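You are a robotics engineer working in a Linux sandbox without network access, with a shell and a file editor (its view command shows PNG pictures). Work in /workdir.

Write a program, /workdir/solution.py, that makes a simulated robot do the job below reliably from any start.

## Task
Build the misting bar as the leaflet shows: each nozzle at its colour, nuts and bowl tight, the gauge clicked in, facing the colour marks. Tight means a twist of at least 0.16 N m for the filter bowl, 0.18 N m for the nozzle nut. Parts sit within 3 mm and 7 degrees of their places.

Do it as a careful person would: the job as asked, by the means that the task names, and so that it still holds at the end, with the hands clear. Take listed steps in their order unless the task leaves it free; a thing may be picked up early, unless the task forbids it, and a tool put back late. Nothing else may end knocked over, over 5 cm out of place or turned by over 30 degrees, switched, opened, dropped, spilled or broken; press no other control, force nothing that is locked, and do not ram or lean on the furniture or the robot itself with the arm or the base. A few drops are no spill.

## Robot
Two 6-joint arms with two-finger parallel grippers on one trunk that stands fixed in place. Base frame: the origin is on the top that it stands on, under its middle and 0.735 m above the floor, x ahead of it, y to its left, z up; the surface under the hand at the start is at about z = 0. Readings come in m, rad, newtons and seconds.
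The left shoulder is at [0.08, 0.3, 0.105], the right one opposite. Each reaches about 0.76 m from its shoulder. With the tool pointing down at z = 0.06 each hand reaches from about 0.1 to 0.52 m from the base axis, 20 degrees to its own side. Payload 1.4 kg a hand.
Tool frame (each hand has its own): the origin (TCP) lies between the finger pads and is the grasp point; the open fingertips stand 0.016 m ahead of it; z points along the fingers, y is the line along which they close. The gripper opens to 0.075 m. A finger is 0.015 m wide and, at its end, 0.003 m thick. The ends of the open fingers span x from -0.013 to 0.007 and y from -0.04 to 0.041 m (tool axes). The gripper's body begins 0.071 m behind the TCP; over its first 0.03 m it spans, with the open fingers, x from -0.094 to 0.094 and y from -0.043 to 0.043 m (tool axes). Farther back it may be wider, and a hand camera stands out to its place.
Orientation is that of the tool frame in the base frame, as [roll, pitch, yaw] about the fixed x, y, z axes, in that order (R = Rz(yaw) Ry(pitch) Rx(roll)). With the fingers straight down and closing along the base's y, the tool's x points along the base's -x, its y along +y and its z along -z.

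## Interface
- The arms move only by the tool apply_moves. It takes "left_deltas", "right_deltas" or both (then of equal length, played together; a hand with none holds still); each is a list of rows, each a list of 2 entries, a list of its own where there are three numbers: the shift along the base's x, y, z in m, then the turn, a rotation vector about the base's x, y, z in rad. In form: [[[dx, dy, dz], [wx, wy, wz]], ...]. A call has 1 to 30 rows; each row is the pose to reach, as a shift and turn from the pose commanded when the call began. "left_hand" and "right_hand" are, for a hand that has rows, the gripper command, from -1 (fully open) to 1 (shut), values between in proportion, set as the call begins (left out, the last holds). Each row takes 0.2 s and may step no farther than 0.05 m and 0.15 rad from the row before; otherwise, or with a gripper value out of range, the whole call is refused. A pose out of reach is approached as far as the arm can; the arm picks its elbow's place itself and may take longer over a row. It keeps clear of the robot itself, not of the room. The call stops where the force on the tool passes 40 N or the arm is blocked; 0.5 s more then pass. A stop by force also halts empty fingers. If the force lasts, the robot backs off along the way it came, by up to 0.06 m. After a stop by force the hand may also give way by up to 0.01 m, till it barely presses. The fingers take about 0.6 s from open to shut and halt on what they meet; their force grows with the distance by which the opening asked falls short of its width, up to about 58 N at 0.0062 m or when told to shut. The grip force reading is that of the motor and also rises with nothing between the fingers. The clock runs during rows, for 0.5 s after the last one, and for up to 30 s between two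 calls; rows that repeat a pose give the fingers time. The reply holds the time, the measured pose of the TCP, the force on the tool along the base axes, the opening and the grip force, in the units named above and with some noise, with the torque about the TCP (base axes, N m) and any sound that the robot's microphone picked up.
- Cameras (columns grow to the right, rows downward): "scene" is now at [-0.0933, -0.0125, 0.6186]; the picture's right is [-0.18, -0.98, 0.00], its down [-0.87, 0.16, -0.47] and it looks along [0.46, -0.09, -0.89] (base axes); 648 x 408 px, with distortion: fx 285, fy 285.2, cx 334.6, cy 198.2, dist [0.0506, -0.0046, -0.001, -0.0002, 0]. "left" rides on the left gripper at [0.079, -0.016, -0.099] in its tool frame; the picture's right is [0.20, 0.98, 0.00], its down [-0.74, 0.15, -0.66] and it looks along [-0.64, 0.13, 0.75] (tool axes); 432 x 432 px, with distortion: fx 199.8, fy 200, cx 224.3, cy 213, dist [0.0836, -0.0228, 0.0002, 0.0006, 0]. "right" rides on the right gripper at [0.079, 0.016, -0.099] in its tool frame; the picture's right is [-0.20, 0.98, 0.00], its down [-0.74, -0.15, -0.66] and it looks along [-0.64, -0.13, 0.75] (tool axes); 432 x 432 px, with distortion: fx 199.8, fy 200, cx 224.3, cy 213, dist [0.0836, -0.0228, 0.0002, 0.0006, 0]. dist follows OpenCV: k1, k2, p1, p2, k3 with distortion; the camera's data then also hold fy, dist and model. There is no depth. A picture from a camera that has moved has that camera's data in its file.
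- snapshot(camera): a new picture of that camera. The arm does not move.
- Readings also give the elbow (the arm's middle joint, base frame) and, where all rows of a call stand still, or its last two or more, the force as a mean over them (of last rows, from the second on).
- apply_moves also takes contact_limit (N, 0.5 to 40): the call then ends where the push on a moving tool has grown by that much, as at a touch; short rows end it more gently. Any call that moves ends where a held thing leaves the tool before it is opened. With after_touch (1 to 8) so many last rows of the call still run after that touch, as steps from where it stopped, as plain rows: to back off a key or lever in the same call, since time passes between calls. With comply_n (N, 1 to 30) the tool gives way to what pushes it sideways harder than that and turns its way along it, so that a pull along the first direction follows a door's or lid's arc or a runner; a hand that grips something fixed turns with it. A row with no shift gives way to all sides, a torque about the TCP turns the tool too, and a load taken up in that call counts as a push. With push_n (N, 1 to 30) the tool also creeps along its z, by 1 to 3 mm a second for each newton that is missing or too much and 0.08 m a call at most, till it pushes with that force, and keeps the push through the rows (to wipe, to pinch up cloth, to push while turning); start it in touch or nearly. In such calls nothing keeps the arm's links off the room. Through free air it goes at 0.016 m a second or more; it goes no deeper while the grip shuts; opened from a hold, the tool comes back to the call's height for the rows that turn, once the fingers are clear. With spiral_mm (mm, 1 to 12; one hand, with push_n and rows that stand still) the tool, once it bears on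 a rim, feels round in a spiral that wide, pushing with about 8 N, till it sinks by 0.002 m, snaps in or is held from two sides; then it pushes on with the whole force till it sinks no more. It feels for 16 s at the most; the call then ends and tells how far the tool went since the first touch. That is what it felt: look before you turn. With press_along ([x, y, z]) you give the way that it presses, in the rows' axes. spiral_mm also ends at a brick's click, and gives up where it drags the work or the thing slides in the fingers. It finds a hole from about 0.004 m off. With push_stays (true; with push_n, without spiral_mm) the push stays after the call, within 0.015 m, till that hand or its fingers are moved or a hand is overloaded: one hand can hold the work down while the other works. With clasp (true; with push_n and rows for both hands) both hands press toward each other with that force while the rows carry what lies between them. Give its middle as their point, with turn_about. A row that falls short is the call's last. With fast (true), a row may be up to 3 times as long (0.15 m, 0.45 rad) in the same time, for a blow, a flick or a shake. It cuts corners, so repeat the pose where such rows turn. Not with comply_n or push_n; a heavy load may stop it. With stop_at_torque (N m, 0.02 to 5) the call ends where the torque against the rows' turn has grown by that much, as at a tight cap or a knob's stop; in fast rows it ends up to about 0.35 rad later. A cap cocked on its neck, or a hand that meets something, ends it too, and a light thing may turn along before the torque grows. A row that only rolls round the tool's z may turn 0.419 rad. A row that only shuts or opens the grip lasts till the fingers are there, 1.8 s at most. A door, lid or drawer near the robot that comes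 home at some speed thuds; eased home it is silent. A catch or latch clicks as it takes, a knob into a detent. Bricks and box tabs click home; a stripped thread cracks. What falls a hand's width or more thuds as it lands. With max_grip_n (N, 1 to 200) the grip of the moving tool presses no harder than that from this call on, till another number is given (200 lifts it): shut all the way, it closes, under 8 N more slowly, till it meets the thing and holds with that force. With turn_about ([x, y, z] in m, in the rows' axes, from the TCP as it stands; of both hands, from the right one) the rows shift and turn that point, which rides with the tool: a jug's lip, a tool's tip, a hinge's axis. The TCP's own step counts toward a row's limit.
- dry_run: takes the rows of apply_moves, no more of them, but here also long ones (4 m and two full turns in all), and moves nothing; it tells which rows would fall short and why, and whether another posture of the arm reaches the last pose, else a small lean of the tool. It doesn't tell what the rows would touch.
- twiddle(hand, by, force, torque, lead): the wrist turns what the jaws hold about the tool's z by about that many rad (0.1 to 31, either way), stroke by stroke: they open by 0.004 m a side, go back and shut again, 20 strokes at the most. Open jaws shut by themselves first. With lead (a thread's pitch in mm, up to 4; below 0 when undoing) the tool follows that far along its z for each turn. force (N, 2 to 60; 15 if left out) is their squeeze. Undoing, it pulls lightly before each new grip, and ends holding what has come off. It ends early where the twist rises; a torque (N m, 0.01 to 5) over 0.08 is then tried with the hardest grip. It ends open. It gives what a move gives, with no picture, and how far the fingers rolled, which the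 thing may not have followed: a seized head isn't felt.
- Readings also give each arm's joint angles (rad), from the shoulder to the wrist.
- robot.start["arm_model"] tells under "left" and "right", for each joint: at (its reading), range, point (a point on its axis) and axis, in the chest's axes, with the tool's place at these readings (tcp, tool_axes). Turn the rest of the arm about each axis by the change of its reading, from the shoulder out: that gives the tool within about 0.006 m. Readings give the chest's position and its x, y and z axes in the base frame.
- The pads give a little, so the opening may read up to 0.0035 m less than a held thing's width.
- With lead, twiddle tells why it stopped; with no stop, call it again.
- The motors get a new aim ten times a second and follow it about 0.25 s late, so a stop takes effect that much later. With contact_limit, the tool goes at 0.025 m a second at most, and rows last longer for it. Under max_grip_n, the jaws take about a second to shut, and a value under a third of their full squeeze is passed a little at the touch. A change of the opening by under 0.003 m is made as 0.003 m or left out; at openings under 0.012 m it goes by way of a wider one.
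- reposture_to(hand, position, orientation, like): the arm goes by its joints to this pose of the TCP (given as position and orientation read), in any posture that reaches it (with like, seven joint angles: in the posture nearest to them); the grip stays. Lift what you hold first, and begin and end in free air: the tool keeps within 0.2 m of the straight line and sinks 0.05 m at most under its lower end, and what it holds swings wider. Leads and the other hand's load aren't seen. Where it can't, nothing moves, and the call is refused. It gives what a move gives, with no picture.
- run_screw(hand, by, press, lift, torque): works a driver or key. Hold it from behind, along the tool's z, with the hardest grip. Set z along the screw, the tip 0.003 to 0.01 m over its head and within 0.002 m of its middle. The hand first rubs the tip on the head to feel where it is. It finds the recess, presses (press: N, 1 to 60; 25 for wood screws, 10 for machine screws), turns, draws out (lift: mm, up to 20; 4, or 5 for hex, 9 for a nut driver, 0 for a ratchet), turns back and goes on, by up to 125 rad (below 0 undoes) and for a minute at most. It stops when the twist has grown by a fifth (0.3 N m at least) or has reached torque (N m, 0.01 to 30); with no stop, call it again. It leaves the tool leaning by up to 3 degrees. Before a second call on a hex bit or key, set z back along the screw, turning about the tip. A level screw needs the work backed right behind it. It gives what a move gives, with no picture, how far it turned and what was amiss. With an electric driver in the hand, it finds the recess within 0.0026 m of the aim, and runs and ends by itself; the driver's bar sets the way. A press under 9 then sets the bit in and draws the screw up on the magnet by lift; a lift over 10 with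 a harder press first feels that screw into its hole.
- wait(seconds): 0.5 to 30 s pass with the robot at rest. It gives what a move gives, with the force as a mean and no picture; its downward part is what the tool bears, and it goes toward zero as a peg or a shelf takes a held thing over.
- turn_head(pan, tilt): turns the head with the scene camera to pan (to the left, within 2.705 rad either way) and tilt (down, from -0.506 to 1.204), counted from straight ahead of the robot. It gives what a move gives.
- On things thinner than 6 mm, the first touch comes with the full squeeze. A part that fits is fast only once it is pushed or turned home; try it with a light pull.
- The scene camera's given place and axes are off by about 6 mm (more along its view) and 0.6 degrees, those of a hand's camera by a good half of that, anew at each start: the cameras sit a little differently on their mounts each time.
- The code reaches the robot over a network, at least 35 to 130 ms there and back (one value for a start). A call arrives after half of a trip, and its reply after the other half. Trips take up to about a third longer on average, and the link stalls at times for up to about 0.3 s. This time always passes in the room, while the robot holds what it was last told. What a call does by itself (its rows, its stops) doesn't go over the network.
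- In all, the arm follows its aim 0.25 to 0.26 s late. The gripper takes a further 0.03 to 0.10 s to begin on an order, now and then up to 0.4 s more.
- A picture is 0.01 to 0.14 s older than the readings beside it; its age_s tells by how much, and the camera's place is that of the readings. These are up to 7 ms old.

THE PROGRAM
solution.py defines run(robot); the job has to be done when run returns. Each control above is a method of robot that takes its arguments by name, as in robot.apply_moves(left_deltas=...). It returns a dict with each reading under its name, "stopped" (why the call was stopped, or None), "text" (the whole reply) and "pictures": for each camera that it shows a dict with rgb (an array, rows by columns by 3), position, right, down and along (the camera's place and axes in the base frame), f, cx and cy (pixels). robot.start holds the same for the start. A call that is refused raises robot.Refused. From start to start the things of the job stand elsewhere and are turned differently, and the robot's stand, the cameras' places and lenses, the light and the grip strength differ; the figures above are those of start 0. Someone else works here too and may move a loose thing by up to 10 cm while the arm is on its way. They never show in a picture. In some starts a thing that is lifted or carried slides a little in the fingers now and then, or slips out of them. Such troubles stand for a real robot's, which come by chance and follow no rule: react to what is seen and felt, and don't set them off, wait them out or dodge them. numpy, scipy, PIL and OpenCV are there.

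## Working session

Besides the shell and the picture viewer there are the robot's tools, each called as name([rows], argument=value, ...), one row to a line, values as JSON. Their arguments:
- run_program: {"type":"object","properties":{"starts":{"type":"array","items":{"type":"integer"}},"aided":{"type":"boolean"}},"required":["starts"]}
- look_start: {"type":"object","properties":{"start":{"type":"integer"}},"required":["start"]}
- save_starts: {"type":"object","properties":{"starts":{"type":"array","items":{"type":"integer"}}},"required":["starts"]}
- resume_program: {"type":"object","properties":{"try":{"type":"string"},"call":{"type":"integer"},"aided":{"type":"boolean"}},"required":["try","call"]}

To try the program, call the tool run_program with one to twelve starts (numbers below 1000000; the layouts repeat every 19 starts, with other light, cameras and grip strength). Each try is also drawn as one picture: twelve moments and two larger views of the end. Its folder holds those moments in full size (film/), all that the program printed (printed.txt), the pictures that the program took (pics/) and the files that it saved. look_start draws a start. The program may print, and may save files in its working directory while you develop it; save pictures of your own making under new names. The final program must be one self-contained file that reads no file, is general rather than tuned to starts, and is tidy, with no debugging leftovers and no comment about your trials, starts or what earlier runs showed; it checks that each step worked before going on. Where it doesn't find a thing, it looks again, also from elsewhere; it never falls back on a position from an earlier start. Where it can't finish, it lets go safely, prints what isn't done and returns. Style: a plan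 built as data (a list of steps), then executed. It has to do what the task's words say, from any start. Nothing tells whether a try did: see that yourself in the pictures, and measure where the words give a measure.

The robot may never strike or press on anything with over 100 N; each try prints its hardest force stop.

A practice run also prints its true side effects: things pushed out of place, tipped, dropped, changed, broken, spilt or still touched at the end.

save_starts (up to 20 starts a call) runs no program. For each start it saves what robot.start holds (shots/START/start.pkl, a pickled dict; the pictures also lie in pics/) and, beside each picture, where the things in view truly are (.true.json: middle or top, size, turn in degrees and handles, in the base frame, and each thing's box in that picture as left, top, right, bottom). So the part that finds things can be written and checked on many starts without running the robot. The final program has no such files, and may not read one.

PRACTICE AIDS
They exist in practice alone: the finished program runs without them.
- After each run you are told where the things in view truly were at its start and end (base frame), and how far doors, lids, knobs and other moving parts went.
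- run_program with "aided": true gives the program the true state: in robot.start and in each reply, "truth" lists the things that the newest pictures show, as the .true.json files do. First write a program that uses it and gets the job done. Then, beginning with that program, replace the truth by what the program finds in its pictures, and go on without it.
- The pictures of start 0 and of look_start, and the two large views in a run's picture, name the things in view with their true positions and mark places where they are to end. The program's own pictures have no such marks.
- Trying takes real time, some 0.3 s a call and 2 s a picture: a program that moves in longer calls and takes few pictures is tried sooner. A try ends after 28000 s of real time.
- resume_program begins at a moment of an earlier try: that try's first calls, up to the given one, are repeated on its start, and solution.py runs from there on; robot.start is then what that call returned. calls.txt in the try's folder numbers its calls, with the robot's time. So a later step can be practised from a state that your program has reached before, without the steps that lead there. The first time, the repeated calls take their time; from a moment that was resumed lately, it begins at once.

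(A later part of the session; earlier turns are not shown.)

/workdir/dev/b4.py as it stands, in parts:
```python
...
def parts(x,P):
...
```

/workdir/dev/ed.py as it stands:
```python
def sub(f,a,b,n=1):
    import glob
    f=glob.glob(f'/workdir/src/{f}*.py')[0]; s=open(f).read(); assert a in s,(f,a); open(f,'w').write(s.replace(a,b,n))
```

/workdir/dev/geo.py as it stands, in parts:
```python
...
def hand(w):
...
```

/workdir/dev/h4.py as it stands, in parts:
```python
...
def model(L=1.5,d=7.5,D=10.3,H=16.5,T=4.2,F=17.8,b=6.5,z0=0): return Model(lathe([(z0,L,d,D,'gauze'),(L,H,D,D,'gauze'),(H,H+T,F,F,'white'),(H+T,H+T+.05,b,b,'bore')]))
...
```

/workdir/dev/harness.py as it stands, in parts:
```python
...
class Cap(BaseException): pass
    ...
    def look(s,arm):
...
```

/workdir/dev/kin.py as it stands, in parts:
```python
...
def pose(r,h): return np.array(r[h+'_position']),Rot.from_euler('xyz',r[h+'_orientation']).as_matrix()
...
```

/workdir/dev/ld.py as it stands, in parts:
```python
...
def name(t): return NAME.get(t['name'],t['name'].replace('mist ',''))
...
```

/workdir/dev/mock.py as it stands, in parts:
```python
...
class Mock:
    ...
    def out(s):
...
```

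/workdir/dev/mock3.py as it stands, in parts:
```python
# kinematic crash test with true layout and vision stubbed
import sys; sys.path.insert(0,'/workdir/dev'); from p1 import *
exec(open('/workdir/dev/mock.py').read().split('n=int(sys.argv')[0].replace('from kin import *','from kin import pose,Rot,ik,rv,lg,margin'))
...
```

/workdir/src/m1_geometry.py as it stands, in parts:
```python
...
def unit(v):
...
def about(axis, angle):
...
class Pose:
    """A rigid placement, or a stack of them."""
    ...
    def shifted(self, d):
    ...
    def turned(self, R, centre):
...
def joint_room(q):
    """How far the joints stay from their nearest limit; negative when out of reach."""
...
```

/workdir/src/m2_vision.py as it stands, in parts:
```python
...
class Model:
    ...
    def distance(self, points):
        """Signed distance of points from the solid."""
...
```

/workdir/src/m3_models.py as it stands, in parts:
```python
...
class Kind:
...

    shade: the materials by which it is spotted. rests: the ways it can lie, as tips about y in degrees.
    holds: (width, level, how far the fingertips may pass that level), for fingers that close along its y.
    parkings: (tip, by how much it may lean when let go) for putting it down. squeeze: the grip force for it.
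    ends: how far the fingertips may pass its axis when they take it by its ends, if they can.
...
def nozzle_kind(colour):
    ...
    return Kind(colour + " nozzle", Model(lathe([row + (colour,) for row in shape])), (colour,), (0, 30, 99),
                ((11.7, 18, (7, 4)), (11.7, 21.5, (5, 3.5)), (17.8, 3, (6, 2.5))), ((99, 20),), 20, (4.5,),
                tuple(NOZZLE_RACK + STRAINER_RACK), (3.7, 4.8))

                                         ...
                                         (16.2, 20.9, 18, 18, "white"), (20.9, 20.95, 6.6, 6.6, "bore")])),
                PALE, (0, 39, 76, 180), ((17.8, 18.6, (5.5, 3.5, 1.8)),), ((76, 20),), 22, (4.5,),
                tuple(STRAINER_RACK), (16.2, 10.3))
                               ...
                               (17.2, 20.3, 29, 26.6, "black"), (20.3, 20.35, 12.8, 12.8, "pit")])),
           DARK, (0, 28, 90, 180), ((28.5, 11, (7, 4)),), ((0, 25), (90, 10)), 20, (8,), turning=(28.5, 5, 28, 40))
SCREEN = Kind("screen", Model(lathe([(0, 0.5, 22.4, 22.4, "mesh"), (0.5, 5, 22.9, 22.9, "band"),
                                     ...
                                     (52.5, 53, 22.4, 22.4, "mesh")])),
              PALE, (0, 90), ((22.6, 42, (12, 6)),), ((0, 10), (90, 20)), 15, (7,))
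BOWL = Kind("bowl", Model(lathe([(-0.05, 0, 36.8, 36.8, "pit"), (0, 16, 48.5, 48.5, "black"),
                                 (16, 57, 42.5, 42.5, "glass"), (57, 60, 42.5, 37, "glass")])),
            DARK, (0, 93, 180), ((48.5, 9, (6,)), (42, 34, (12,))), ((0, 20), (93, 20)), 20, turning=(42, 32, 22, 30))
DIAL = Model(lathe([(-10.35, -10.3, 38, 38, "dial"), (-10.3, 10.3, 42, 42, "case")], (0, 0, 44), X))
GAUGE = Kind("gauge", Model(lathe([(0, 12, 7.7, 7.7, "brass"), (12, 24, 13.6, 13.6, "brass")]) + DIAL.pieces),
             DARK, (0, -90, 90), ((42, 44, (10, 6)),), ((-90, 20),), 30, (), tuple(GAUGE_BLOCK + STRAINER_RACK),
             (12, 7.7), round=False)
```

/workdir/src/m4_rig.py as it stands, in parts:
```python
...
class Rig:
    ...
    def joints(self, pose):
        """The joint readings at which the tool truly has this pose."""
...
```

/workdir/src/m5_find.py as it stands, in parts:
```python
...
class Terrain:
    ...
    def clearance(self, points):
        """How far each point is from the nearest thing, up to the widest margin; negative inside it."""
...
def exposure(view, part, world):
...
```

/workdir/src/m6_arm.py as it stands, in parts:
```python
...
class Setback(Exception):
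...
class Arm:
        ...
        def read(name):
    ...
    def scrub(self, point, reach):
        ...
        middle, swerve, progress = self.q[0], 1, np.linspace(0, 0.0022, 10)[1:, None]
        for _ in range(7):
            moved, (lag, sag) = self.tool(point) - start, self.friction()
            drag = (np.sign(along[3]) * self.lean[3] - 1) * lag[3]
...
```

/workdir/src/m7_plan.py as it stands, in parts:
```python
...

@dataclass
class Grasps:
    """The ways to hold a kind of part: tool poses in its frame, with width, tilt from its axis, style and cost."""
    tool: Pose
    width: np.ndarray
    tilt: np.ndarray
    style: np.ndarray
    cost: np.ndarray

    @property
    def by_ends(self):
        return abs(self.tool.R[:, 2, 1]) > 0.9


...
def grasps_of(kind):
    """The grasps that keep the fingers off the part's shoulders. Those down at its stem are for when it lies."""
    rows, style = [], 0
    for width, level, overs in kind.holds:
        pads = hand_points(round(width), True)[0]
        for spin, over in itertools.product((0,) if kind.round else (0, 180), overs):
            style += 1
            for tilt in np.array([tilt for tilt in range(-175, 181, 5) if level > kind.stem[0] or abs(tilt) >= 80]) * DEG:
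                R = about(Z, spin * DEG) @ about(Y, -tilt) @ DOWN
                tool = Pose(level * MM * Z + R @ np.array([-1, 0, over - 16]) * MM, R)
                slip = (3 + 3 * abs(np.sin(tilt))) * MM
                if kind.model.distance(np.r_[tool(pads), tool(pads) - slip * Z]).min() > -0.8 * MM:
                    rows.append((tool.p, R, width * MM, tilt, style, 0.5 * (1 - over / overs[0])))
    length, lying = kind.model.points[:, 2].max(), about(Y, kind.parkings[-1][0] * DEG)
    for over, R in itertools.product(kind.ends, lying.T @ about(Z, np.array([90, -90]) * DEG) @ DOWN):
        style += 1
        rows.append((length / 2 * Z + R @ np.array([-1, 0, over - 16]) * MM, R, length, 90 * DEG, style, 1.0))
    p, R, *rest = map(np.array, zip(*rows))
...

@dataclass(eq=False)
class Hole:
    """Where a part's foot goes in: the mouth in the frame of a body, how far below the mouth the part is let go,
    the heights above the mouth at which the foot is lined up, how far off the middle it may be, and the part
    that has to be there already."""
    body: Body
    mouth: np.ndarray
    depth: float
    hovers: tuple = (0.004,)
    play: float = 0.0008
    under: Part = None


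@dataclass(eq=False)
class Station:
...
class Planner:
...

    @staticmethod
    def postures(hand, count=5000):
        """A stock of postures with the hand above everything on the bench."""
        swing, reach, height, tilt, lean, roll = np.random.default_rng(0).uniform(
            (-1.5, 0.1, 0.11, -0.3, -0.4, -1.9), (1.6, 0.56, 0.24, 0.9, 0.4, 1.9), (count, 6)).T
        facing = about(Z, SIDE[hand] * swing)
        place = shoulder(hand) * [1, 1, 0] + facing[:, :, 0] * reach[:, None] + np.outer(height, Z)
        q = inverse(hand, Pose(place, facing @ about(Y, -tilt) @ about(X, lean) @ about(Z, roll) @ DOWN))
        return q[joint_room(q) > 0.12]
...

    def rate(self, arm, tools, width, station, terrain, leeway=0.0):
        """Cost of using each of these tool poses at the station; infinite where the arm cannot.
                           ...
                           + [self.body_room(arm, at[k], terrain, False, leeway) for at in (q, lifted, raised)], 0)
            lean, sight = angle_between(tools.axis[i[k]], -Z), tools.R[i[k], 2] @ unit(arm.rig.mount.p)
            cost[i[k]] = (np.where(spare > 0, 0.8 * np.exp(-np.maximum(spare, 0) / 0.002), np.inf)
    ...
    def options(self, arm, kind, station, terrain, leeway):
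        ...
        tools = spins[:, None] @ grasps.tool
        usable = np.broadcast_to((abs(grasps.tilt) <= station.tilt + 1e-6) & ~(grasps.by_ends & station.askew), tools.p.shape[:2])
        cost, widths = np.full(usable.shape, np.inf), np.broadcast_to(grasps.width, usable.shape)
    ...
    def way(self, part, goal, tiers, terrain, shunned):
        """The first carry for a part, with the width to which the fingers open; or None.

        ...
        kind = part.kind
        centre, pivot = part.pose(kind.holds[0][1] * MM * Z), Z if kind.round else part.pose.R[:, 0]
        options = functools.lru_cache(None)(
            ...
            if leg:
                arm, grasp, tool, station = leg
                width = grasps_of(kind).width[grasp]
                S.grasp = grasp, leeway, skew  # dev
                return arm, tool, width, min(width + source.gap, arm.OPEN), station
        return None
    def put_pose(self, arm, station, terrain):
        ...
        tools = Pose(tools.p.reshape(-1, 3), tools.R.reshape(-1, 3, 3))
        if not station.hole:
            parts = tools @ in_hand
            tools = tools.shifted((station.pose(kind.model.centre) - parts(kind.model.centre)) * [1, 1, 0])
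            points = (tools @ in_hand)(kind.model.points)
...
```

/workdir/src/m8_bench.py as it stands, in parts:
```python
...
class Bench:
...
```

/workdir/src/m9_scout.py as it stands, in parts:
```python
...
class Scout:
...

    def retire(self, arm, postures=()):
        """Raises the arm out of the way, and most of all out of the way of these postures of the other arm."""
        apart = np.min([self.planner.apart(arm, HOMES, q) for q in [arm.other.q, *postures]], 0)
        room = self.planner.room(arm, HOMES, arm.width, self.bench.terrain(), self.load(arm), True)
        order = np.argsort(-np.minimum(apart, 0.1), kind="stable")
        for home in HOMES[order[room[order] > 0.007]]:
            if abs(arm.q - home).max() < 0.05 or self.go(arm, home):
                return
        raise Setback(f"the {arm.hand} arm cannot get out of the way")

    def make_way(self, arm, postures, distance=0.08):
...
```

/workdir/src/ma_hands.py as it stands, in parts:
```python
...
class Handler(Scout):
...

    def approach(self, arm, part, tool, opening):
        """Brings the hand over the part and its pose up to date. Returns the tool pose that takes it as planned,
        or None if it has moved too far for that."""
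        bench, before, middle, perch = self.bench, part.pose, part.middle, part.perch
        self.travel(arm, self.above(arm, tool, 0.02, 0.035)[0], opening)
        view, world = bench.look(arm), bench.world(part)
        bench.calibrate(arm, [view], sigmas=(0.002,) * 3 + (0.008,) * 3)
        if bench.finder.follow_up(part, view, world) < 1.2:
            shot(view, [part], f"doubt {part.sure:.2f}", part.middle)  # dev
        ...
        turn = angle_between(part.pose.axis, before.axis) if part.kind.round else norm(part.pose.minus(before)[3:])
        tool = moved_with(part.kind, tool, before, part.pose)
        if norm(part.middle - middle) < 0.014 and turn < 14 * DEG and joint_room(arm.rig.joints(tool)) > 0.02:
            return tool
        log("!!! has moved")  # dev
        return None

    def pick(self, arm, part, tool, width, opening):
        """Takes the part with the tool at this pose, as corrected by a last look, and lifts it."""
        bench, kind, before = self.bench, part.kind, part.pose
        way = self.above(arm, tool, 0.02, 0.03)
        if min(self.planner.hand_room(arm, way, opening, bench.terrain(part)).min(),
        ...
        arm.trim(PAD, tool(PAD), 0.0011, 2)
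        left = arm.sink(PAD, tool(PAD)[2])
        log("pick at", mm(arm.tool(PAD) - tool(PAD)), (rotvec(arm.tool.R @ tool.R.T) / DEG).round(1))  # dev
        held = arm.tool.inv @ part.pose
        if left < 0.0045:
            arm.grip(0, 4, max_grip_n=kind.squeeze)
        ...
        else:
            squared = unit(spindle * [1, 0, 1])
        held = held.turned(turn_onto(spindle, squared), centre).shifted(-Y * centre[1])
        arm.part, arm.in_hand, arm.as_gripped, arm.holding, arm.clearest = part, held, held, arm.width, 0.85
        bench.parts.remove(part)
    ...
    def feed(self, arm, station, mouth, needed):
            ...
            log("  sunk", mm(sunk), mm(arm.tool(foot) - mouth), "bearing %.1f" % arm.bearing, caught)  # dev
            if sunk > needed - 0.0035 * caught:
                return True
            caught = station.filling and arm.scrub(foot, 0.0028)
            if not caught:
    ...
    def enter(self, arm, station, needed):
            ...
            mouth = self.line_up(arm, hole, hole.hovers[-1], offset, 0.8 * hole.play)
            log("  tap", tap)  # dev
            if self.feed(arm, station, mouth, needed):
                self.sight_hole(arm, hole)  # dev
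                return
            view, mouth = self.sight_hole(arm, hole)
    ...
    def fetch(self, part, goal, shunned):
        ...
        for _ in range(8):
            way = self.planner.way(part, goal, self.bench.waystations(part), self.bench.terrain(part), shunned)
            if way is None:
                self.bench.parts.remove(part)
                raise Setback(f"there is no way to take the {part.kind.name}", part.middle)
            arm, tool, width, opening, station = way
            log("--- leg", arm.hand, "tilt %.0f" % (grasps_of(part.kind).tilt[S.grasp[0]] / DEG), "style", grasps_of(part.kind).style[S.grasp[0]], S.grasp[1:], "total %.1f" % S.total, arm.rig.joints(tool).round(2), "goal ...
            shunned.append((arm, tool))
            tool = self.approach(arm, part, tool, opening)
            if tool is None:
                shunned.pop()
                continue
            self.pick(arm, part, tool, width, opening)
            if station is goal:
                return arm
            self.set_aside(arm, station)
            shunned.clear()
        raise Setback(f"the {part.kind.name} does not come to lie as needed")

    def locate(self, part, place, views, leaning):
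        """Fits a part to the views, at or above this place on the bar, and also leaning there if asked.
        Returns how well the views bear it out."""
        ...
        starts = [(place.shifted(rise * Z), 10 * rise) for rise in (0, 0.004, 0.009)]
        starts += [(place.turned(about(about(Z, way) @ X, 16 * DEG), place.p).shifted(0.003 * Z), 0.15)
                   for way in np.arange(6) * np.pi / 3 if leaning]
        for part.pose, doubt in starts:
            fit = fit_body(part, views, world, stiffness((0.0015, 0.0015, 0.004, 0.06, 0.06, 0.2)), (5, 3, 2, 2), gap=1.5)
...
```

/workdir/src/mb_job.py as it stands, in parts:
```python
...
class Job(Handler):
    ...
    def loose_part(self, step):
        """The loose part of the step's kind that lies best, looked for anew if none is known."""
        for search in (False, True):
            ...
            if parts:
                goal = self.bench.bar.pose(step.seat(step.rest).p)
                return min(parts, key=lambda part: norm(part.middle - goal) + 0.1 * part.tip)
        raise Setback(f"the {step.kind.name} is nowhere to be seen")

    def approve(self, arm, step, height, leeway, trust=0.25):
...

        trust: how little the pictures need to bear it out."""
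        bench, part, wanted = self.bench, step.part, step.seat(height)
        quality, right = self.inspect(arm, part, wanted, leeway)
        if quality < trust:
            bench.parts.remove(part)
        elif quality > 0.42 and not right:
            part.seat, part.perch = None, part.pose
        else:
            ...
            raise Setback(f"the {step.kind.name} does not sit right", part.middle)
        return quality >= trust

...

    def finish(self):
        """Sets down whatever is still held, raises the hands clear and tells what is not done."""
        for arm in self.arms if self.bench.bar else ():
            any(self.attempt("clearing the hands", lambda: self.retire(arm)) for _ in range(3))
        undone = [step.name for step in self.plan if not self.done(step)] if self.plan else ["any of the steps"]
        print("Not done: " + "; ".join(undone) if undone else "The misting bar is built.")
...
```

View /workdir/pics/v.png

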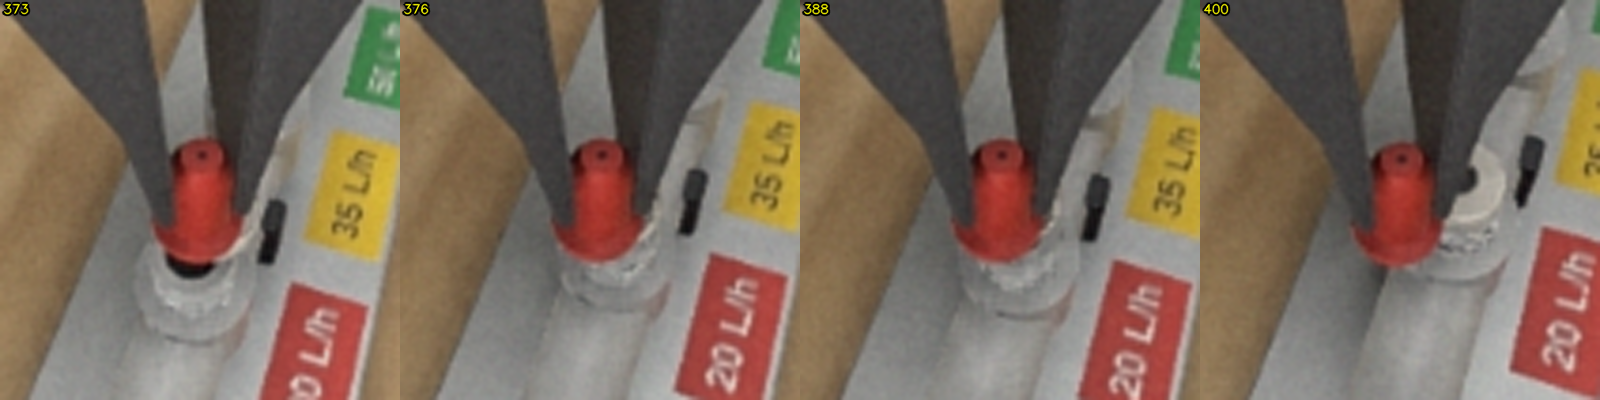

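```bash
cd /workdir; cp -r src old/src_ctx11a; cat > /tmp/e.py <<'E'
import sys; sys.path.insert(0,'/workdir/dev')
from ed import sub
# ---- holds
sub('m3','''@dataclass(eq=False)
class Kind:''','''@dataclass
class Hold:
    """Where fingers that close along a part's y may take it: its width there, the level, and how far the fingertips
    may pass that level. flange: whether this is a thin disc, which the fingers do not turn square as they close."""
    width: float
    level: float
    overs: tuple
    flange: bool = False


@dataclass(eq=False)
class Kind:''')
sub('m3','''    holds: (width, level, how far the fingertips may pass that level), for fingers that close along its y.
''','')
sub('m3','''                ((11.7, 18, (7, 4)), (11.7, 21.5, (5, 3.5)), (17.8, 3, (6, 2.5))), ((99, 20),), 20, (4.5,),
                tuple(NOZZLE_RACK + STRAINER_RACK), (3.7, 4.8))''','''                (Hold(11.7, 18, (7, 4)), Hold(11.7, 21.5, (5, 3.5)), Hold(17.8, 3.5, (6, 2.5), True)), ((99, 20),), 20,
                (4.5,), tuple(NOZZLE_RACK + STRAINER_RACK), (3.7, 4.8))''')
sub('m3','((17.8, 18.6, (5.5, 3.5, 1.8)),)','(Hold(17.8, 18.6, (5.5, 3.5, 1.8, 0.5), True),)')
sub('m3','((28.5, 11, (7, 4)),)','(Hold(28.5, 11, (7, 4)),)')
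sub('m3','((22.6, 42, (12, 6)),)','(Hold(22.6, 42, (12, 6)),)')
sub('m3','((48.5, 9, (6,)), (42, 34, (12,))), ((0, 20), (93, 20)), 20, turning','(Hold(48.5, 9, (6,)), Hold(42, 34, (12,))), ((0, 20), (93, 20)), 20,\n            turning')
sub('m3','((42, 44, (10, 6)),)','(Hold(42, 44, (10, 6)),)')
sub('m7','''    """The ways to hold a kind of part: tool poses in its frame, with width, tilt from its axis, style and cost."""''',
'''    """The ways to hold a kind of part: tool poses in its frame, with width, tilt from its axis, style, cost,
    and whether the closing fingers turn the part square."""''')
sub('m7','''    cost: np.ndarray

    @property
    def by_ends(self):
        return abs(self.tool.R[:, 2, 1]) > 0.9
''','''    cost: np.ndarray
    squaring: np.ndarray
''')
sub('m7','''    """The grasps that keep the fingers off the part's shoulders. Those down at its stem are for when it lies."""
    rows, style = [], 0
    for width, level, overs in kind.holds:
        pads = hand_points(round(width), True)[0]
        for spin, over in itertools.product((0,) if kind.round else (0, 180), overs):
            style += 1
            for tilt in np.array([tilt for tilt in range(-175, 181, 5) if level > kind.stem[0] or abs(tilt) >= 80]) * DEG:
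                R = about(Z, spin * DEG) @ about(Y, -tilt) @ DOWN
                tool = Pose(level * MM * Z + R @ np.array([-1, 0, over - 16]) * MM, R)
                slip = (3 + 3 * abs(np.sin(tilt))) * MM
                if kind.model.distance(np.r_[tool(pads), tool(pads) - slip * Z]).min() > -0.8 * MM:
                    rows.append((tool.p, R, width * MM, tilt, style, 0.5 * (1 - over / overs[0])))
''','''    """The grasps that keep the fingers off the part's shoulders. Those down at its stem, those that slant across
    a flange and those by its ends are for when it lies."""
    rows, style = [], 0
    for hold in kind.holds:
        pads = hand_points(round(hold.width), True)[0]
        ways = [(spin, over, 0) for spin in ((0,) if kind.round else (0, 180)) for over in hold.overs]
        for spin, over, slant in ways + [(0, over, slant) for over in hold.overs[:2] for slant in (-21, 21) if hold.flange]:
            style, lying = style + 1, slant or hold.level < kind.stem[0]
            for tilt in np.array([tilt for tilt in range(-175, 181, 5) if not lying or 80 <= abs(tilt) <= 135]) * DEG:
                R = about(Z, spin * DEG) @ about(X, slant * DEG) @ about(Y, -tilt) @ DOWN
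                tool = Pose(hold.level * MM * Z + R @ np.array([-1, 0, over - 16]) * MM, R)
                slip = (3 + 3 * abs(np.sin(tilt))) * MM * (not slant)
                if kind.model.distance(np.r_[tool(pads), tool(pads) - slip * Z]).min() > -0.8 * MM:
                    cost = 0.5 * (1 - over / hold.overs[0]) + 0.7 * bool(slant)
                    rows.append((tool.p, R, hold.width * MM, tilt, style, cost, not hold.flange))
''')
sub('m7','length, 90 * DEG, style, 1.0))','length, 90 * DEG, style, 1.0, False))')
sub('m7','''@dataclass(eq=False)
class Hole:''','''@dataclass(eq=False)
class Leg:
    """One carry of a part: the arm, the tool pose that takes it, its width there, the fingers' opening,
    whether they turn it square, and the station to which it goes."""
    arm: Arm
    tool: Pose
    width: float
    opening: float
    squaring: bool
    station: "Station"


@dataclass(eq=False)
class Hole:''')
sub('m7','& ~(grasps.by_ends & station.askew), tools.p.shape[:2])','& (grasps.squaring | (not station.askew)),\n                                 tools.p.shape[:2])')
sub('m7','kind.holds[0][1] * MM','kind.holds[0].level * MM')
sub('m7','''The first carry for a part, with the width to which the fingers open; or None.''','''The first leg of the best way for a part to the goal, or None.''')
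sub('m7','''                arm, grasp, tool, station = leg
                width = grasps_of(kind).width[grasp]
''','''                (arm, grasp, tool, station), grasps = leg, grasps_of(kind)
                width = grasps.width[grasp]
''')
sub('m7','return arm, tool, width, min(width + source.gap, arm.OPEN), station','return Leg(arm, tool, width, min(width + source.gap, arm.OPEN), grasps.squaring[grasp], station)')
sub('m7','''    def rate(self, arm, tools, width, station, terrain, leeway=0.0):''','''    @staticmethod
    def snags(tools, width, gap, terrain):
        """Whether at each tool pose the fingertips would close on something beneath the part."""
        tips = (hand_points(round(each / MM))[0] for each in (width, width + gap))
        shut, wide = (terrain.clearance(tools(points[points[:, 2] > 0.015])).min(-1) for points in tips)
        return shut < np.minimum(wide - 0.001, 0.0012)

    def rate(self, arm, tools, width, station, terrain, leeway=0.0):''')
sub('m7','''            lean, sight = angle_between''','''            if not station.hole:
                spare[self.snags(tools[i[k]], each, station.gap, terrain)] = 0
            lean, sight = angle_between''')
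# ---- scout
sub('m9','''    def retire(self, arm, postures=()):
        """Raises the arm out of the way, and most of all out of the way of these postures of the other arm."""''','''    def retire(self, arm, postures=()):
        """Raises the arm out of the way, and most of all out of the way of these postures of the other arm.
        Returns whether it could."""''')
sub('m9','''        for home in HOMES[order[room[order] > 0.007]]:
            if abs(arm.q - home).max() < 0.05 or self.go(arm, home):
                return
        raise Setback(f"the {arm.hand} arm cannot get out of the way")
''','''        return any(abs(arm.q - HOMES[i]).max() < 0.05 or room[i] > 0.002 and self.go(arm, HOMES[i]) for i in order)
''')
sub('mb','''    def finish(self):
        """Sets down whatever is still held, raises the hands clear and tells what is not done."""
        for arm in self.arms if self.bench.bar else ():
            any(self.attempt("clearing the hands", lambda: self.retire(arm)) for _ in range(3))
''','''    def clear_hands(self):
        if not all([self.retire(arm) for arm in self.arms]):
            raise Setback("an arm cannot get out of the way")

    def finish(self):
        """Sets down whatever is still held, raises the hands clear and tells what is not done."""
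        if self.bench.bar:
            any(self.attempt("clearing the hands", self.clear_hands) for _ in range(4))
''')
sub('mb','''        """The loose part of the step's kind that lies best, looked for anew if none is known."""''','''        """A loose part of the step's kind, looked for anew if none is known. They are used up along the bar."""''')
sub('mb','''                goal = self.bench.bar.pose(step.seat(step.rest).p)
                return min(parts, key=lambda part: norm(part.middle - goal) + 0.1 * part.tip)
''','''                return max(parts, key=lambda part: self.bench.bar.pose.inv(part.middle)[1] - 0.03 * part.tip)
''')
sub('mb','''        if quality < trust:
            bench.parts.remove(part)
        elif quality > 0.42 and not right:
''','''        there = quality >= (trust if right else 0.42)
        if not there:
            bench.parts.remove(part)
        elif not right:
''')
sub('mb','return quality >= trust','return there')
sub('mb','trust: how little the pictures need to bear it out.','trust: how little the pictures need to bear it out if it seems to sit right.')
# ---- hands
sub('ma','''    def approach(self, arm, part, tool, opening):
        """Brings the hand over the part and its pose up to date. Returns the tool pose that takes it as planned,
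        or None if it has moved too far for that."""
        bench, before, middle, perch = self.bench, part.pose, part.middle, part.perch
        self.travel(arm, self.above(arm, tool, 0.02, 0.035)[0], opening)
        view, world = bench.look(arm), bench.world(part)
        bench.calibrate(arm, [view], sigmas=(0.002,) * 3 + (0.008,) * 3)
''','''    def look_down(self, part, leg):
        """Brings the hand over the part. Returns a picture of it, taken from elsewhere if it is hidden from there."""
        arm, bench = leg.arm, self.bench
        over = self.above(arm, leg.tool, 0.02, 0.035)[0]
        self.travel(arm, over, leg.opening)
        views = [bench.look(arm)]
        while len(views) < 3 and exposure(views[-1], part, bench.world(part)) < 0.7:
            views.append(self.look_at(part.middle, views[1:], [arm]) or views[-1])
        if len(views) > 1:
            self.travel(arm, over, leg.opening)
        bench.calibrate(arm, views, sigmas=(0.002,) * 3 + (0.008,) * 3)
        return views[-1]

    def approach(self, part, leg):
        """Brings the hand over the part, and its pose and the leg up to date. Returns whether the leg still holds."""
        bench, before, middle, perch = self.bench, part.pose, part.middle, part.perch
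        view, world = self.look_down(part, leg), bench.world(part)
''')
sub('ma','''        tool = moved_with(part.kind, tool, before, part.pose)
        if norm(part.middle - middle) < 0.014 and turn < 14 * DEG and joint_room(arm.rig.joints(tool)) > 0.02:
            return tool
        log("!!! has moved")  # dev
        return None

    def pick(self, arm, part, tool, width, opening):
        """Takes the part with the tool at this pose, as corrected by a last look, and lifts it."""
        bench, kind, before = self.bench, part.kind, part.pose
''','''        leg.tool = moved_with(part.kind, leg.tool, before, part.pose)
        return norm(part.middle - middle) < 0.014 and turn < 14 * DEG and joint_room(leg.arm.rig.joints(leg.tool)) > 0.02

    def pick(self, part, leg):
        """Takes the part as the leg has it, corrected by a last look, and lifts it."""
        bench, kind, before = self.bench, part.kind, part.pose
        arm, tool, width, opening = leg.arm, leg.tool, leg.width, leg.opening
''')
sub('ma','''        left = arm.sink(PAD, tool(PAD)[2])
''','''        left = arm.sink(PAD, tool(PAD)[2])
        if left > 0.003:
            left = arm.sink(PAD, tool(PAD)[2], 6.0)
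''')
sub('ma','''        else:
            squared = unit(spindle * [1, 0, 1])
''','''        else:
            squared = unit(spindle * [1, 0, 1]) if leg.squaring or abs(spindle[1]) < 0.2 else spindle
''')
sub('ma','''            way = self.planner.way(part, goal, self.bench.waystations(part), self.bench.terrain(part), shunned)
            if way is None:''','''            leg = self.planner.way(part, goal, self.bench.waystations(part), self.bench.terrain(part), shunned)
            if leg is None:''')
sub('ma','''            arm, tool, width, opening, station = way
''','''            arm, tool, station = leg.arm, leg.tool, leg.station  # dev
''')
sub('ma','''            shunned.append((arm, tool))
            tool = self.approach(arm, part, tool, opening)
            if tool is None:
                shunned.pop()
                continue
            self.pick(arm, part, tool, width, opening)
            if station is goal:
                return arm
            self.set_aside(arm, station)
''','''            shunned.append((leg.arm, leg.tool))
            if not self.approach(part, leg):
                log("!!! has moved")  # dev
                shunned.pop()
                continue
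            self.pick(part, leg)
            if leg.station is goal:
                return leg.arm
            self.set_aside(leg.arm, leg.station)
''')
sub('ma','''        starts += [(place.turned(about(about(Z, way) @ X, 16 * DEG), place.p).shifted(0.003 * Z), 0.15)
                   for way in np.arange(6) * np.pi / 3 if leaning]
''','''        stem = part.kind.stem[0] * MM
        for side in about(Z, np.arange(6) * np.pi / 3)[:, :, 0] if amiss else ():
            ways = [(16, 0, 0.003)] + [(30, 0, 0.85 * stem), (0, 0.006, stem)] * bool(stem)
            starts += [(place.turned(about(side, lean * DEG), place.p).shifted(aside * side + rise * Z), 0.15)
                       for lean, aside, rise in ways]
''')
sub('ma','''    def locate(self, part, place, views, leaning):
        """Fits a part to the views, at or above this place on the bar, and also leaning there if asked.''','''    def locate(self, part, place, views, amiss):
        """Fits a part to the views, at or above this place on the bar and, if asked, leaning or on the rim there.''')
sub('ma','''            if sunk > needed - 0.0035 * caught:
                return True
''','''            if norm((arm.tool(foot) - mouth)[:2]) > 0.008:
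                break
            if sunk > needed - 0.0035 * caught:
                return True
''')
sub('ma','''            log("  tap", tap)  # dev
''','''            log("  tap", tap)  # dev
            if norm(arm.miss(arm.in_hand.p, mouth + offset)) > 0.006:
                break
''')
sub('m6','for _ in range(7):\n            moved','for _ in range(9):\n            moved')
E
python3 /tmp/e.py; grep -n "by_ends\|holds\[" src/*.py dev/mock3.py dev/p4.py; cat dev/mock3.py | head -70; cat dev/p4.py
```

```text
src/m7_plan.py:319:        centre, pivot = part.pose(kind.holds[0].level * MM * Z), Z if kind.round else part.pose.R[:, 0]
dev/p4.py:14:                arm,tool,_,_,to=leg; g=S.grasp[0]; G=grasps_of(st.kind); txt+=f"{arm.hand[0].upper()}{G.tilt[g]/DEG:.0f}"+"e"*bool(G.by_ends[g])+(f"[{S.total:.1f}]" if n==0 and S.total>2.5 else '')+(f"!{S.grasp[1:]}" if S.grasp[1] else '')
# kinematic crash test with true layout and vision stubbed
import sys; sys.path.insert(0,'/workdir/dev'); from p1 import *
exec(open('/workdir/dev/mock.py').read().split('n=int(sys.argv')[0].replace('from kin import *','from kin import pose,Rot,ik,rv,lg,margin'))
import mb_job as J, ma_hands as H, m8_bench as B
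n=int(sys.argv[1]); d=f'/tmp/mock_start{n}'; os.makedirs(d,exist_ok=True); os.chdir(d)
json.dump({'only':{str(n):list(map(int,sys.argv[2].split(',')))}} if len(sys.argv)>2 else {},open('/tmp/cfg.json','w'))
b0,_=make(n,0)
J.Job.spot_bar=lambda s:(b0.bar,MARKS)
of=H.fit_body
def fb(body,*a,**k): p=body.pose; f=of(body,*a,**k); body.pose=p; f.quality=.9; return f
H.fit_body=B.fit_body=fb; import m5_find; m5_find.fit_body=fb
B.judge=lambda *a:(1,1,1)
def disc(s,*a):
    if s.floor: s.parts=b0.parts
    return []
B.Bench.discover=disc
def fu(s,part,*a): part.sure=2; return 2
B.Finder.follow_up=fu; B.Bench.calibrate=lambda s,arm,*a,**k:arm.sightings.update({len(arm.sightings):0})
og=Arm.grip; op=H.Handler.pick
def pick(s,arm,part,tool,width,*a,**k): arm.want=width; return op(s,arm,part,tool,width,*a,**k)
H.Handler.pick=pick; Arm.grip=lambda s,w,*a,**k:og(s,max(w,getattr(s,'want',0)),*a,**k)
Arm.FRICTION=Arm.FRICTION*1e-3; Arm.DRAG=Arm.DRAG*0; Arm.PLAY=Arm.PLAY*0
src=open('/workdir/solution.py').read().replace('/workdir/dev/cfg.json','/tmp/cfg.json'); g={}; exec(src,g); g['run'](Mock(n)); print('mock ok')
# offline plan test on surveyed layouts (first checkpoint of runs)
import sys; sys.path.insert(0,'/workdir/dev')
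from ck import *
for r in sys.argv[1].split(','):
    F=sorted(glob.glob(f'/workdir/runs/{r}/ckpt/*.pkl')); j=load(r,int(F[0][-8:-4])); b,pl=j.bench,j.planner; out=[]; t0=time.time()
    for p in b.parts: p.model=p.kind.model
    for st in make_plan(b.marks):
        P=[p for p in b.parts if p.kind is st.kind and not p.seat]; goal=st.station(b); txt=st.kind.name[:3]+':'
        if P:
            part=min(P,key=lambda p:norm(p.middle-goal.pose.p))
            for n in range(6):
                leg=pl.way(part,goal,b.waystations(part),b.terrain(part),())
                if not leg: txt+=f'FAIL{mm(part.middle)[:2].round()}'; break
                arm,tool,_,_,to=leg; g=S.grasp[0]; G=grasps_of(st.kind); txt+=f"{arm.hand[0].upper()}{G.tilt[g]/DEG:.0f}"+"e"*bool(G.by_ends[g])+(f"[{S.total:.1f}]" if n==0 and S.total>2.5 else '')+(f"!{S.grasp[1:]}" if S.grasp[1] else '')
                arm.part=part; arm.in_hand=G.tool[g].inv; arm.width=G.width[g]
                if pl.put_pose(arm,to,b.terrain(part)) is None: txt+='NOPUT'
                arm.part=None; part.pose=to.pose
                if to is goal: break
                txt+='>'+('h' if to.hole else 'l' if part.tip>.5 else 's')+'>'
        else: part=Part(st.kind.model,goal.pose,kind=st.kind); b.parts.append(part); txt+='?'
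        if st.torque:
            k=pl.stroke(st.kind,b.bar.pose(st.seat(st.rest).p),b.terrain(part)); txt+='/'+(f"{k[0].hand[0].upper()}{5*len(k[1].p)}" if k else 'NOSTROKE')
        part.seat=st.seat(st.rest); st.part=part; b.move_bar(b.bar.pose)
        if '>' in txt or '!' in txt or '?' in txt or 'FAIL' in txt or 'NO' in txt or '[' in txt: out.append(txt)
    print(int(r.split('start')[1])%19,' '.join(out),f'{time.time()-t0:.0f}s',flush=True)
```

```bash
cd /workdir; python3 - <<'E'
import re
s=open('dev/p4.py').read()
s=s.replace("arm,tool,_,_,to=leg;","arm,tool,to=leg.arm,leg.tool,leg.station;").replace('"e"*bool(G.by_ends[g])','"e"*bool(abs(G.tool.R[g,2,1])>.9)+"k"*bool(.2<abs(G.tool.R[g,2,1])<.9)+"f"*bool(st.kind.name[-1]=="e" and st.kind.round and G.width[g]>.015)')
s=s.replace("part=min(P,key=lambda p:norm(p.middle-goal.pose.p))","part=max(P,key=lambda p:b.bar.pose.inv(p.middle)[1]-.03*p.tip)")
s=s.replace("txt+=f\"{arm.hand[0].upper()}{G.tilt[g]/DEG:.0f}\"","txt+=f\"{arm.hand[0].upper()}{G.tilt[g]/DEG:.0f}\"+(f's{G.style[g]}' if st.kind is STRAINER else '')").replace("if '>' in txt or","if st.kind is STRAINER and len(sys.argv)>2 or '>' in txt or")
open('dev/p4.py','w').write(s)
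s=open('dev/mock3.py').read()
s=s.replace("def pick(s,arm,part,tool,width,*a,**k): arm.want=width; return op(s,arm,part,tool,width,*a,**k)","def pick(s,part,leg): leg.arm.want=leg.width; return op(s,part,leg)")
open('dev/mock3.py','w').write(s)
E
cat /tmp/L1; echo; cat /tmp/L2; echo; (python3 dev/p4.py $(cat /tmp/L1) s > /tmp/o1 2>&1 &  python3 dev/p4.py $(cat /tmp/L2) s > /tmp/o2 2>&1; wait); cat /tmp/o1 /tmp/o2
```

```text
017_start38,017_start40,013_start4,012_start6,016_start8,017_start48,017_start50,017_start52,017_start54,016_start18
017_start39,016_start22,017_start43,013_start7,017_start47,013_start11,017_start51,017_start53,017_start55
0 bow:L95[4.9]>l>L55>s>L15/L205 str:L-10s1 str:L20s1 str:L25s1 str:R30s1 yel:R-105f[7.2]>l>L-70>h>R25 20s
2 bow:L-55[4.4]>s>L10/L205 str:L15s1 str:R20s1 str:R10s1 str:? gre:R105f[6.2]>l>L-70>h>R15 gau:L-90[5.8]!(1, 25)>l>L-55>h>R20 13s
4 bow:L70[4.4]>s>L15/L205 str:L15s1 str:L15s1 str:L20s1 str:R15s1 gau:L-55[4.2]!(0.5, 0)>h>L10 7s
6 scr:? bow:L70[4.4]>s>L10/L205 str:L10s1 str:L10s1 str:L5s1 str:L-10s1 gau:L90[6.5]>l>L-60>h>L5 8s
8 bow:L70[4.5]>s>L15/L205 str:L-5s2!(0.5, 0) str:L-25s1 str:R15s1 str:? gau:L100[7.3]>l>L-60>h>L15 14s
10 bow:L-55[3.8]>s>L20/L130 str:R15s1 str:R20s1 str:R15s1 str:R15s1 red:R-70[4.2]>h>R15 yel:R100[6.4]>l>L-70>h>R15 gau:L-80[6.5]>l>L-55>h>R20 15s
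12 bow:L65[3.7]>s>L15/L205 str:L-10s1 str:L20s1 str:L25s1 str:L35s2 gau:L-60[4.1]!(1, 25)>h>L15 9s
14 bow:L-60[5.5]>s>L15/L150 str:L20s1 str:L-20s1!(0.5, 0) str:L30s1 str:R15s1 gre:R-100f[6.6]>l>L-70>h>R25 blu:R-95f[6.9]>l>L-70>h>R25 gau:L100[7.2]!(1, -25)>l>L-55>h>R30 27s
16 bow:L-50[3.5]>s>L15/L155 str:L15s1 str:L30s3 str:R10s1 str:R40s1 nut:R35>s>R5/R205 gau:L-85[6.7]>l>L-55>h>R20 10s
18 str:L25s1 str:R35s1 str:R35s1 str:R10s1 gau:? 5s
1 str:L15s1 str:L25s1 str:R20s1 str:R10s1 red:R100f[6.2]>l>L-70>h>R20 nut:R45[2.8]>s>R10/R205 gau:L-85[6.2]>l>L-55>h>R20 21s
3 bow:L70[4.4]>s>L15/L205 str:L10s1 str:L15s1 str:L20s1 str:R25s1 red:R-110kf[8.5]!(0.5, 0)>l>L-65>h>L10 blu:R-95f[8.3]>l>L-65>h>L25 gau:L-95[7.0]!(1, 0)>l>L-55>h>L10 20s
5 bow:L-60[3.9]>s>L15/L195 str:L20s1 str:R20s1 str:R25s1 str:R15s1 gau:L-90[6.3]!(1, -25)>l>L-55>h>R20 11s
7 str:R30s1 str:R15s1 str:R15s1 str:R10s1 gau:L-85[5.9]!(1, 25)>l>L-55>h>R20 9s
9 str:R15s1 str:R20s4 str:R10s1 str:? gre:R60[4.1]>h>R15 gau:L-85[6.3]>l>L-55>h>R15 9s
11 bow:L-60[3.6]>s>L15/L205 str:R30s1 str:R20s1 str:R40s1 str:R15s1 gau:L-60[4.3]>h>R20 11s
13 str:L10s1 str:L10s1 str:L25s1 str:L15s1 red:L-70[3.9]>h>L10 gau:? 6s
15 scr:L85[5.1]>l>L50 bow:L70[4.1]>s>L15/L205 str:L-15s1 str:L15s1 str:L-25s1 str:R20s1 gau:L-55[4.2]!(1, -25)>h>L15 12s
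17 scr:R-65[4.0]>s>L20 bow:L-60[4.5]>s>L20/L145 str:L-30s4[3.5] str:L35s1 str:R30s1 str:R20s1 nut:FAIL[ 104. -275.]/R205 gau:L-55[4.2]!(1, -25)>h>R20 11s
```

```bash
cd /workdir; sed -n 1,58p src/m3_models.py | grep -n "RACK\|rack" ; for s in 57 58 59 60 62 66 67 70 71 72 73 74; do awk -v d=$s '/--- leg/{t=$7" s"$9} /last .* strainer/{z=$0; sub(/.*true /,"",z); on=1} /pick at/{p=$0; sub(/.*pick at /,"",p); sub(/\].*/,"",p); n=split(p,a," "); dz=a[n]} on&&/gripped/{printf "%s t%s z%s dz%s w%s | ",d,t,substr(z,length(z)-3,2),dz,$5; on=0} END{print ""}' runs/019_start$s/log.txt; done
```

```text
8:NOZZLE_RACK = [(-130.3, -387 + 50 * i, 21.6, 6.7) for i in range(4)]  # x, y, z and width of each hole's mouth
9:STRAINER_RACK = [(-130.3, 213.3 + 50 * i, 29.7, 12.3) for i in range(4)]
34:    """The work board with its racks and the gauge's block, in the frame of a bar that lies in its middle."""
36:    for holes in (NOZZLE_RACK, STRAINER_RACK, GAUGE_BLOCK):
38:        pieces += box((x - 12, x + 12), (first - 16, last + 16), (9, top), "rack")
57 ttilt sstyle z20 dz-0.1 w0.0171 | 57 ttilt sstyle z20 dz-0.1 w0.0163 | 57 ttilt sstyle z11 dz0.1 w0.0175 | 57 ttilt sstyle z20 dz-0.8 w0.0167 | 57 ttilt sstyle z16 dz0.5 w0.016 | 57 ttilt sstyle z16 dz-1. w0.0163 | 57 ttilt sstyle z16 dz2.6 w0.016 | 
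58 ttilt sstyle z20 dz0.5 w0.0169 | 58 ttilt sstyle z11 dz1.6 w0.0163 | 58 ttilt sstyle z20 dz-0.6 w0.016 | 58 ttilt sstyle z20 dz0.2 w0.0167 | 
59 ttilt sstyle z20 dz-0.9 w0.0162 | 59 ttilt sstyle z20 dz-1.1 w0.0172 | 59 ttilt sstyle z20 dz0.1 w0.0168 | 59 ttilt sstyle z 7 dz2.4 w0.0172 | 59 ttilt sstyle z16 dz0.1 w0.0162 | 
60 ttilt sstyle z20 dz0. w0.0163 | 60 ttilt sstyle z20 dz-0.7 w0.0165 | 60 ttilt sstyle z20 dz-0.1 w0.0168 | 60 ttilt sstyle z20 dz-1. w0.017 | 
62 ttilt sstyle z20 dz0. w0.0163 | 62 ttilt sstyle z20 dz-0. w0.0161 | 62 ttilt sstyle z20 dz-2.8 w0.017 | 62 ttilt sstyle z11 dz0.7 w0.017 | 
66 ttilt sstyle z20 dz-2.9 w0.0171 | 66 ttilt sstyle z11 dz-0.3 w0.0171 | 66 ttilt sstyle z20 dz0.1 w0.0161 | 66 ttilt sstyle z20 dz-4.1 w0.0161 | 
67 ttilt sstyle z20 dz-1.8 w0.0172 | 67 ttilt sstyle z20 dz0.1 w0.0168 | 67 ttilt sstyle z20 dz-4.4 w0.0164 | 67 ttilt sstyle z11 dz1.7 w0.0164 | 
70 ttilt sstyle z20 dz-1.2 w0.0171 | 70 ttilt sstyle z11 dz0.4 w0.0171 | 70 ttilt sstyle z11 dz-0.3 w0.0168 | 70 ttilt sstyle z11 dz-0. w0.016 | 
71 ttilt sstyle z20 dz-0. w0.0165 | 71 ttilt sstyle z20 dz0.3 w0.0161 | 71 ttilt sstyle z20 dz-0.3 w0.0169 | 71 ttilt sstyle z11 dz2.2 w0.0174 | 71 ttilt sstyle z24 dz0.5 w0.0241 | 71 ttilt sstyle z24 dz-1.9 w0.0166 | 
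72 ttilt sstyle z20 dz-0.2 w0.017 | 72 ttilt sstyle z20 dz-0.4 w0.017 | 72 ttilt sstyle z11 dz0.4 w0.0161 | 72 ttilt sstyle z11 dz-0.2 w0.0164 | 72 ttilt sstyle z24 dz7.2 w0.0291 | 72 ttilt sstyle z24 dz-0.6 w0.0248 | 72 ttilt sstyle z24 dz1.1 w0.0245 | 72 ttilt sstyle z24 dz0. w0.017 | 72 ttilt sstyle z16 dz-0.6 w0.0161 | 72 ttilt sstyle z16 dz3.5 w0.0161 | 
73 ttilt sstyle z20 dz-0.6 w0.016 | 73 ttilt sstyle z11 dz0.7 w0.016 | 73 ttilt sstyle z10 dz0.1 w0.0161 | 73 ttilt sstyle z20 dz0.1 w0.016 | 73 ttilt sstyle z24 dz-0.9 w0.0242 | 73 ttilt sstyle z24 dz0.6 w0.0246 | 73 ttilt sstyle z24 dz1.3 w0.016 | 
74 ttilt sstyle z20 dz-4.1 w0.016 | 74 ttilt sstyle z20 dz-6.9 w0.0172 | 74 ttilt sstyle z20 dz-4.2 w0.0164 | 74 ttilt sstyle z11 dz0.4 w0.0172 | 74 ttilt sstyle z24 dz-0.2 w0.0242 | 74 ttilt sstyle z24 dz0.5 w0.0246 | 74 ttilt sstyle z24 dz2.1 w0.0168 | 
```

```bash
cd /workdir; grep -n -B9 "pick at.*-[3-9]\.[0-9]\] \[" runs/019_start74/log.txt | grep -v "   sight\|cal " | cut -c1-170 | head -34; grep -h "pick at" runs/019_start*/log.txt | sed 's/.*pick at \[//; s/\].*//' | awk '{print $3}' | sort -n | awk '{a[NR]=$1} END{print NR; for(i=1;i<=14;i++)printf "%s ",a[i]; print ""; for(i=NR-12;i<=NR;i++)printf "%s ",a[i]}'
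```

```text
221-[235 524s c90]   stroke 30 0.0425 turned 0 [-1.8  0.  -0.9] [0.8 0.7 0.2] [ 0.05 -0.04  0.1 ] inf
222-[237 527s c90] ===== strainer in the red port
223-[237 527s c91] --- leg right tilt 20 style 1 (0, 0) total 0.4 [1.03 0.74 1.15 0.95 1.6  0.06] goal
225-[242 539s c92] recheck 1.67 strainer [302.1 121.2  19.6] tip 0 | err [ 1.1  1.2 -0.4] tilt 0 yaw -150.0 true [301. 120.  20.]
226-[244 541s c92] last 0.68 strainer [302.9 121.4  19.6] tip 0 | err [ 1.9  1.4 -0.4] tilt 0 yaw -150.0 true [301. 120.  20.]
227-[245 545s c92]    trim [ 1.6 -1.2] [4, 5] [ 0.4 -0.3] [ 0.4 -0.3]
228-[246 546s c92]     sink 8.1 0.2 0.6
229-[247 547s c92]     sink -4.1 0.6 -1.8
230:[247 547s c92] pick at [-0.8 -0.4 -4.1] [-1.1  0.4  0.7]
--
251-[264 568s c95] --- leg right tilt 30 style 1 (0, 0) total 0.8 [1.   0.91 0.89 0.86 1.61 0.06] goal
253-[266 573s c95] recheck 1.53 strainer [358.2 174.2  19. ] tip 0 | err [ 2.2  0.2 -1. ] tilt 0 yaw 46.0 true [356. 174.  20.]
254-[268 575s c96] last 0.68 strainer [357.  175.2  18.9] tip 1 | err [ 1.   1.2 -1.1] tilt 0 yaw 46.0 true [356. 174.  20.]
255-[270 582s c96]    trim [-2.6  1.2] [3, 4] [0.8 0.9] [3, 5] [-0.1  0.1]
256-[271 583s c96]     sink 9.0 -0.3 0.7
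257-[272 584s c96]     sink 2.4 -0.4 0.6
258-[273 586s c96]     sink 1.6 -0.5 1.1
259-[274 586s c96]     sink -6.9 0.8 -0.9
260:[274 586s c96] pick at [-0.4 -1.  -6.9] [-0.9  0.2  0.6]
--
310-[314 643s c101] ===== strainer in the green port
311-[314 643s c101] --- leg right tilt 35 style 1 (0, 0) total 1.4 [ 1.04  0.98  0.79  0.78  1.56 -0.04] goal
313-[316 648s c102] recheck 1.61 strainer [350.9 217.9  19.4] tip 1 | err [ 0.9 -0.1 -0.6] tilt 0 yaw 81.0 true [350. 218.  20.]
314-[318 651s c102] last 0.47 strainer [350.5 218.3  19.8] tip 0 | err [ 0.5  0.3 -0.2] tilt 0 yaw 81.0 true [350. 218.  20.]
315-[318 651s c102]    trim [-0.5  0.6] [-0.5  0.6]
316-[319 652s c102]     sink 6.8 -1.5 0.0
317-[320 654s c102]     sink 1.3 -1.5 0.5
318-[321 655s c102]     sink -4.2 2.8 -1.2
319:[321 655s c102] pick at [ 0.1 -1.2 -4.2] [0.1 0.4 0.3]
230
-6.9 -5.6 -4.4 -4.2 -4.1 -4.1 -3.9 -3.5 -3. -2.9 -2.8 -2.8 -2.8 -2.5 
2.7 2.8 2.8 2.9 2.9 3.3 3.5 5. 5.3 6.6 6.9 7.2 8.4 
```

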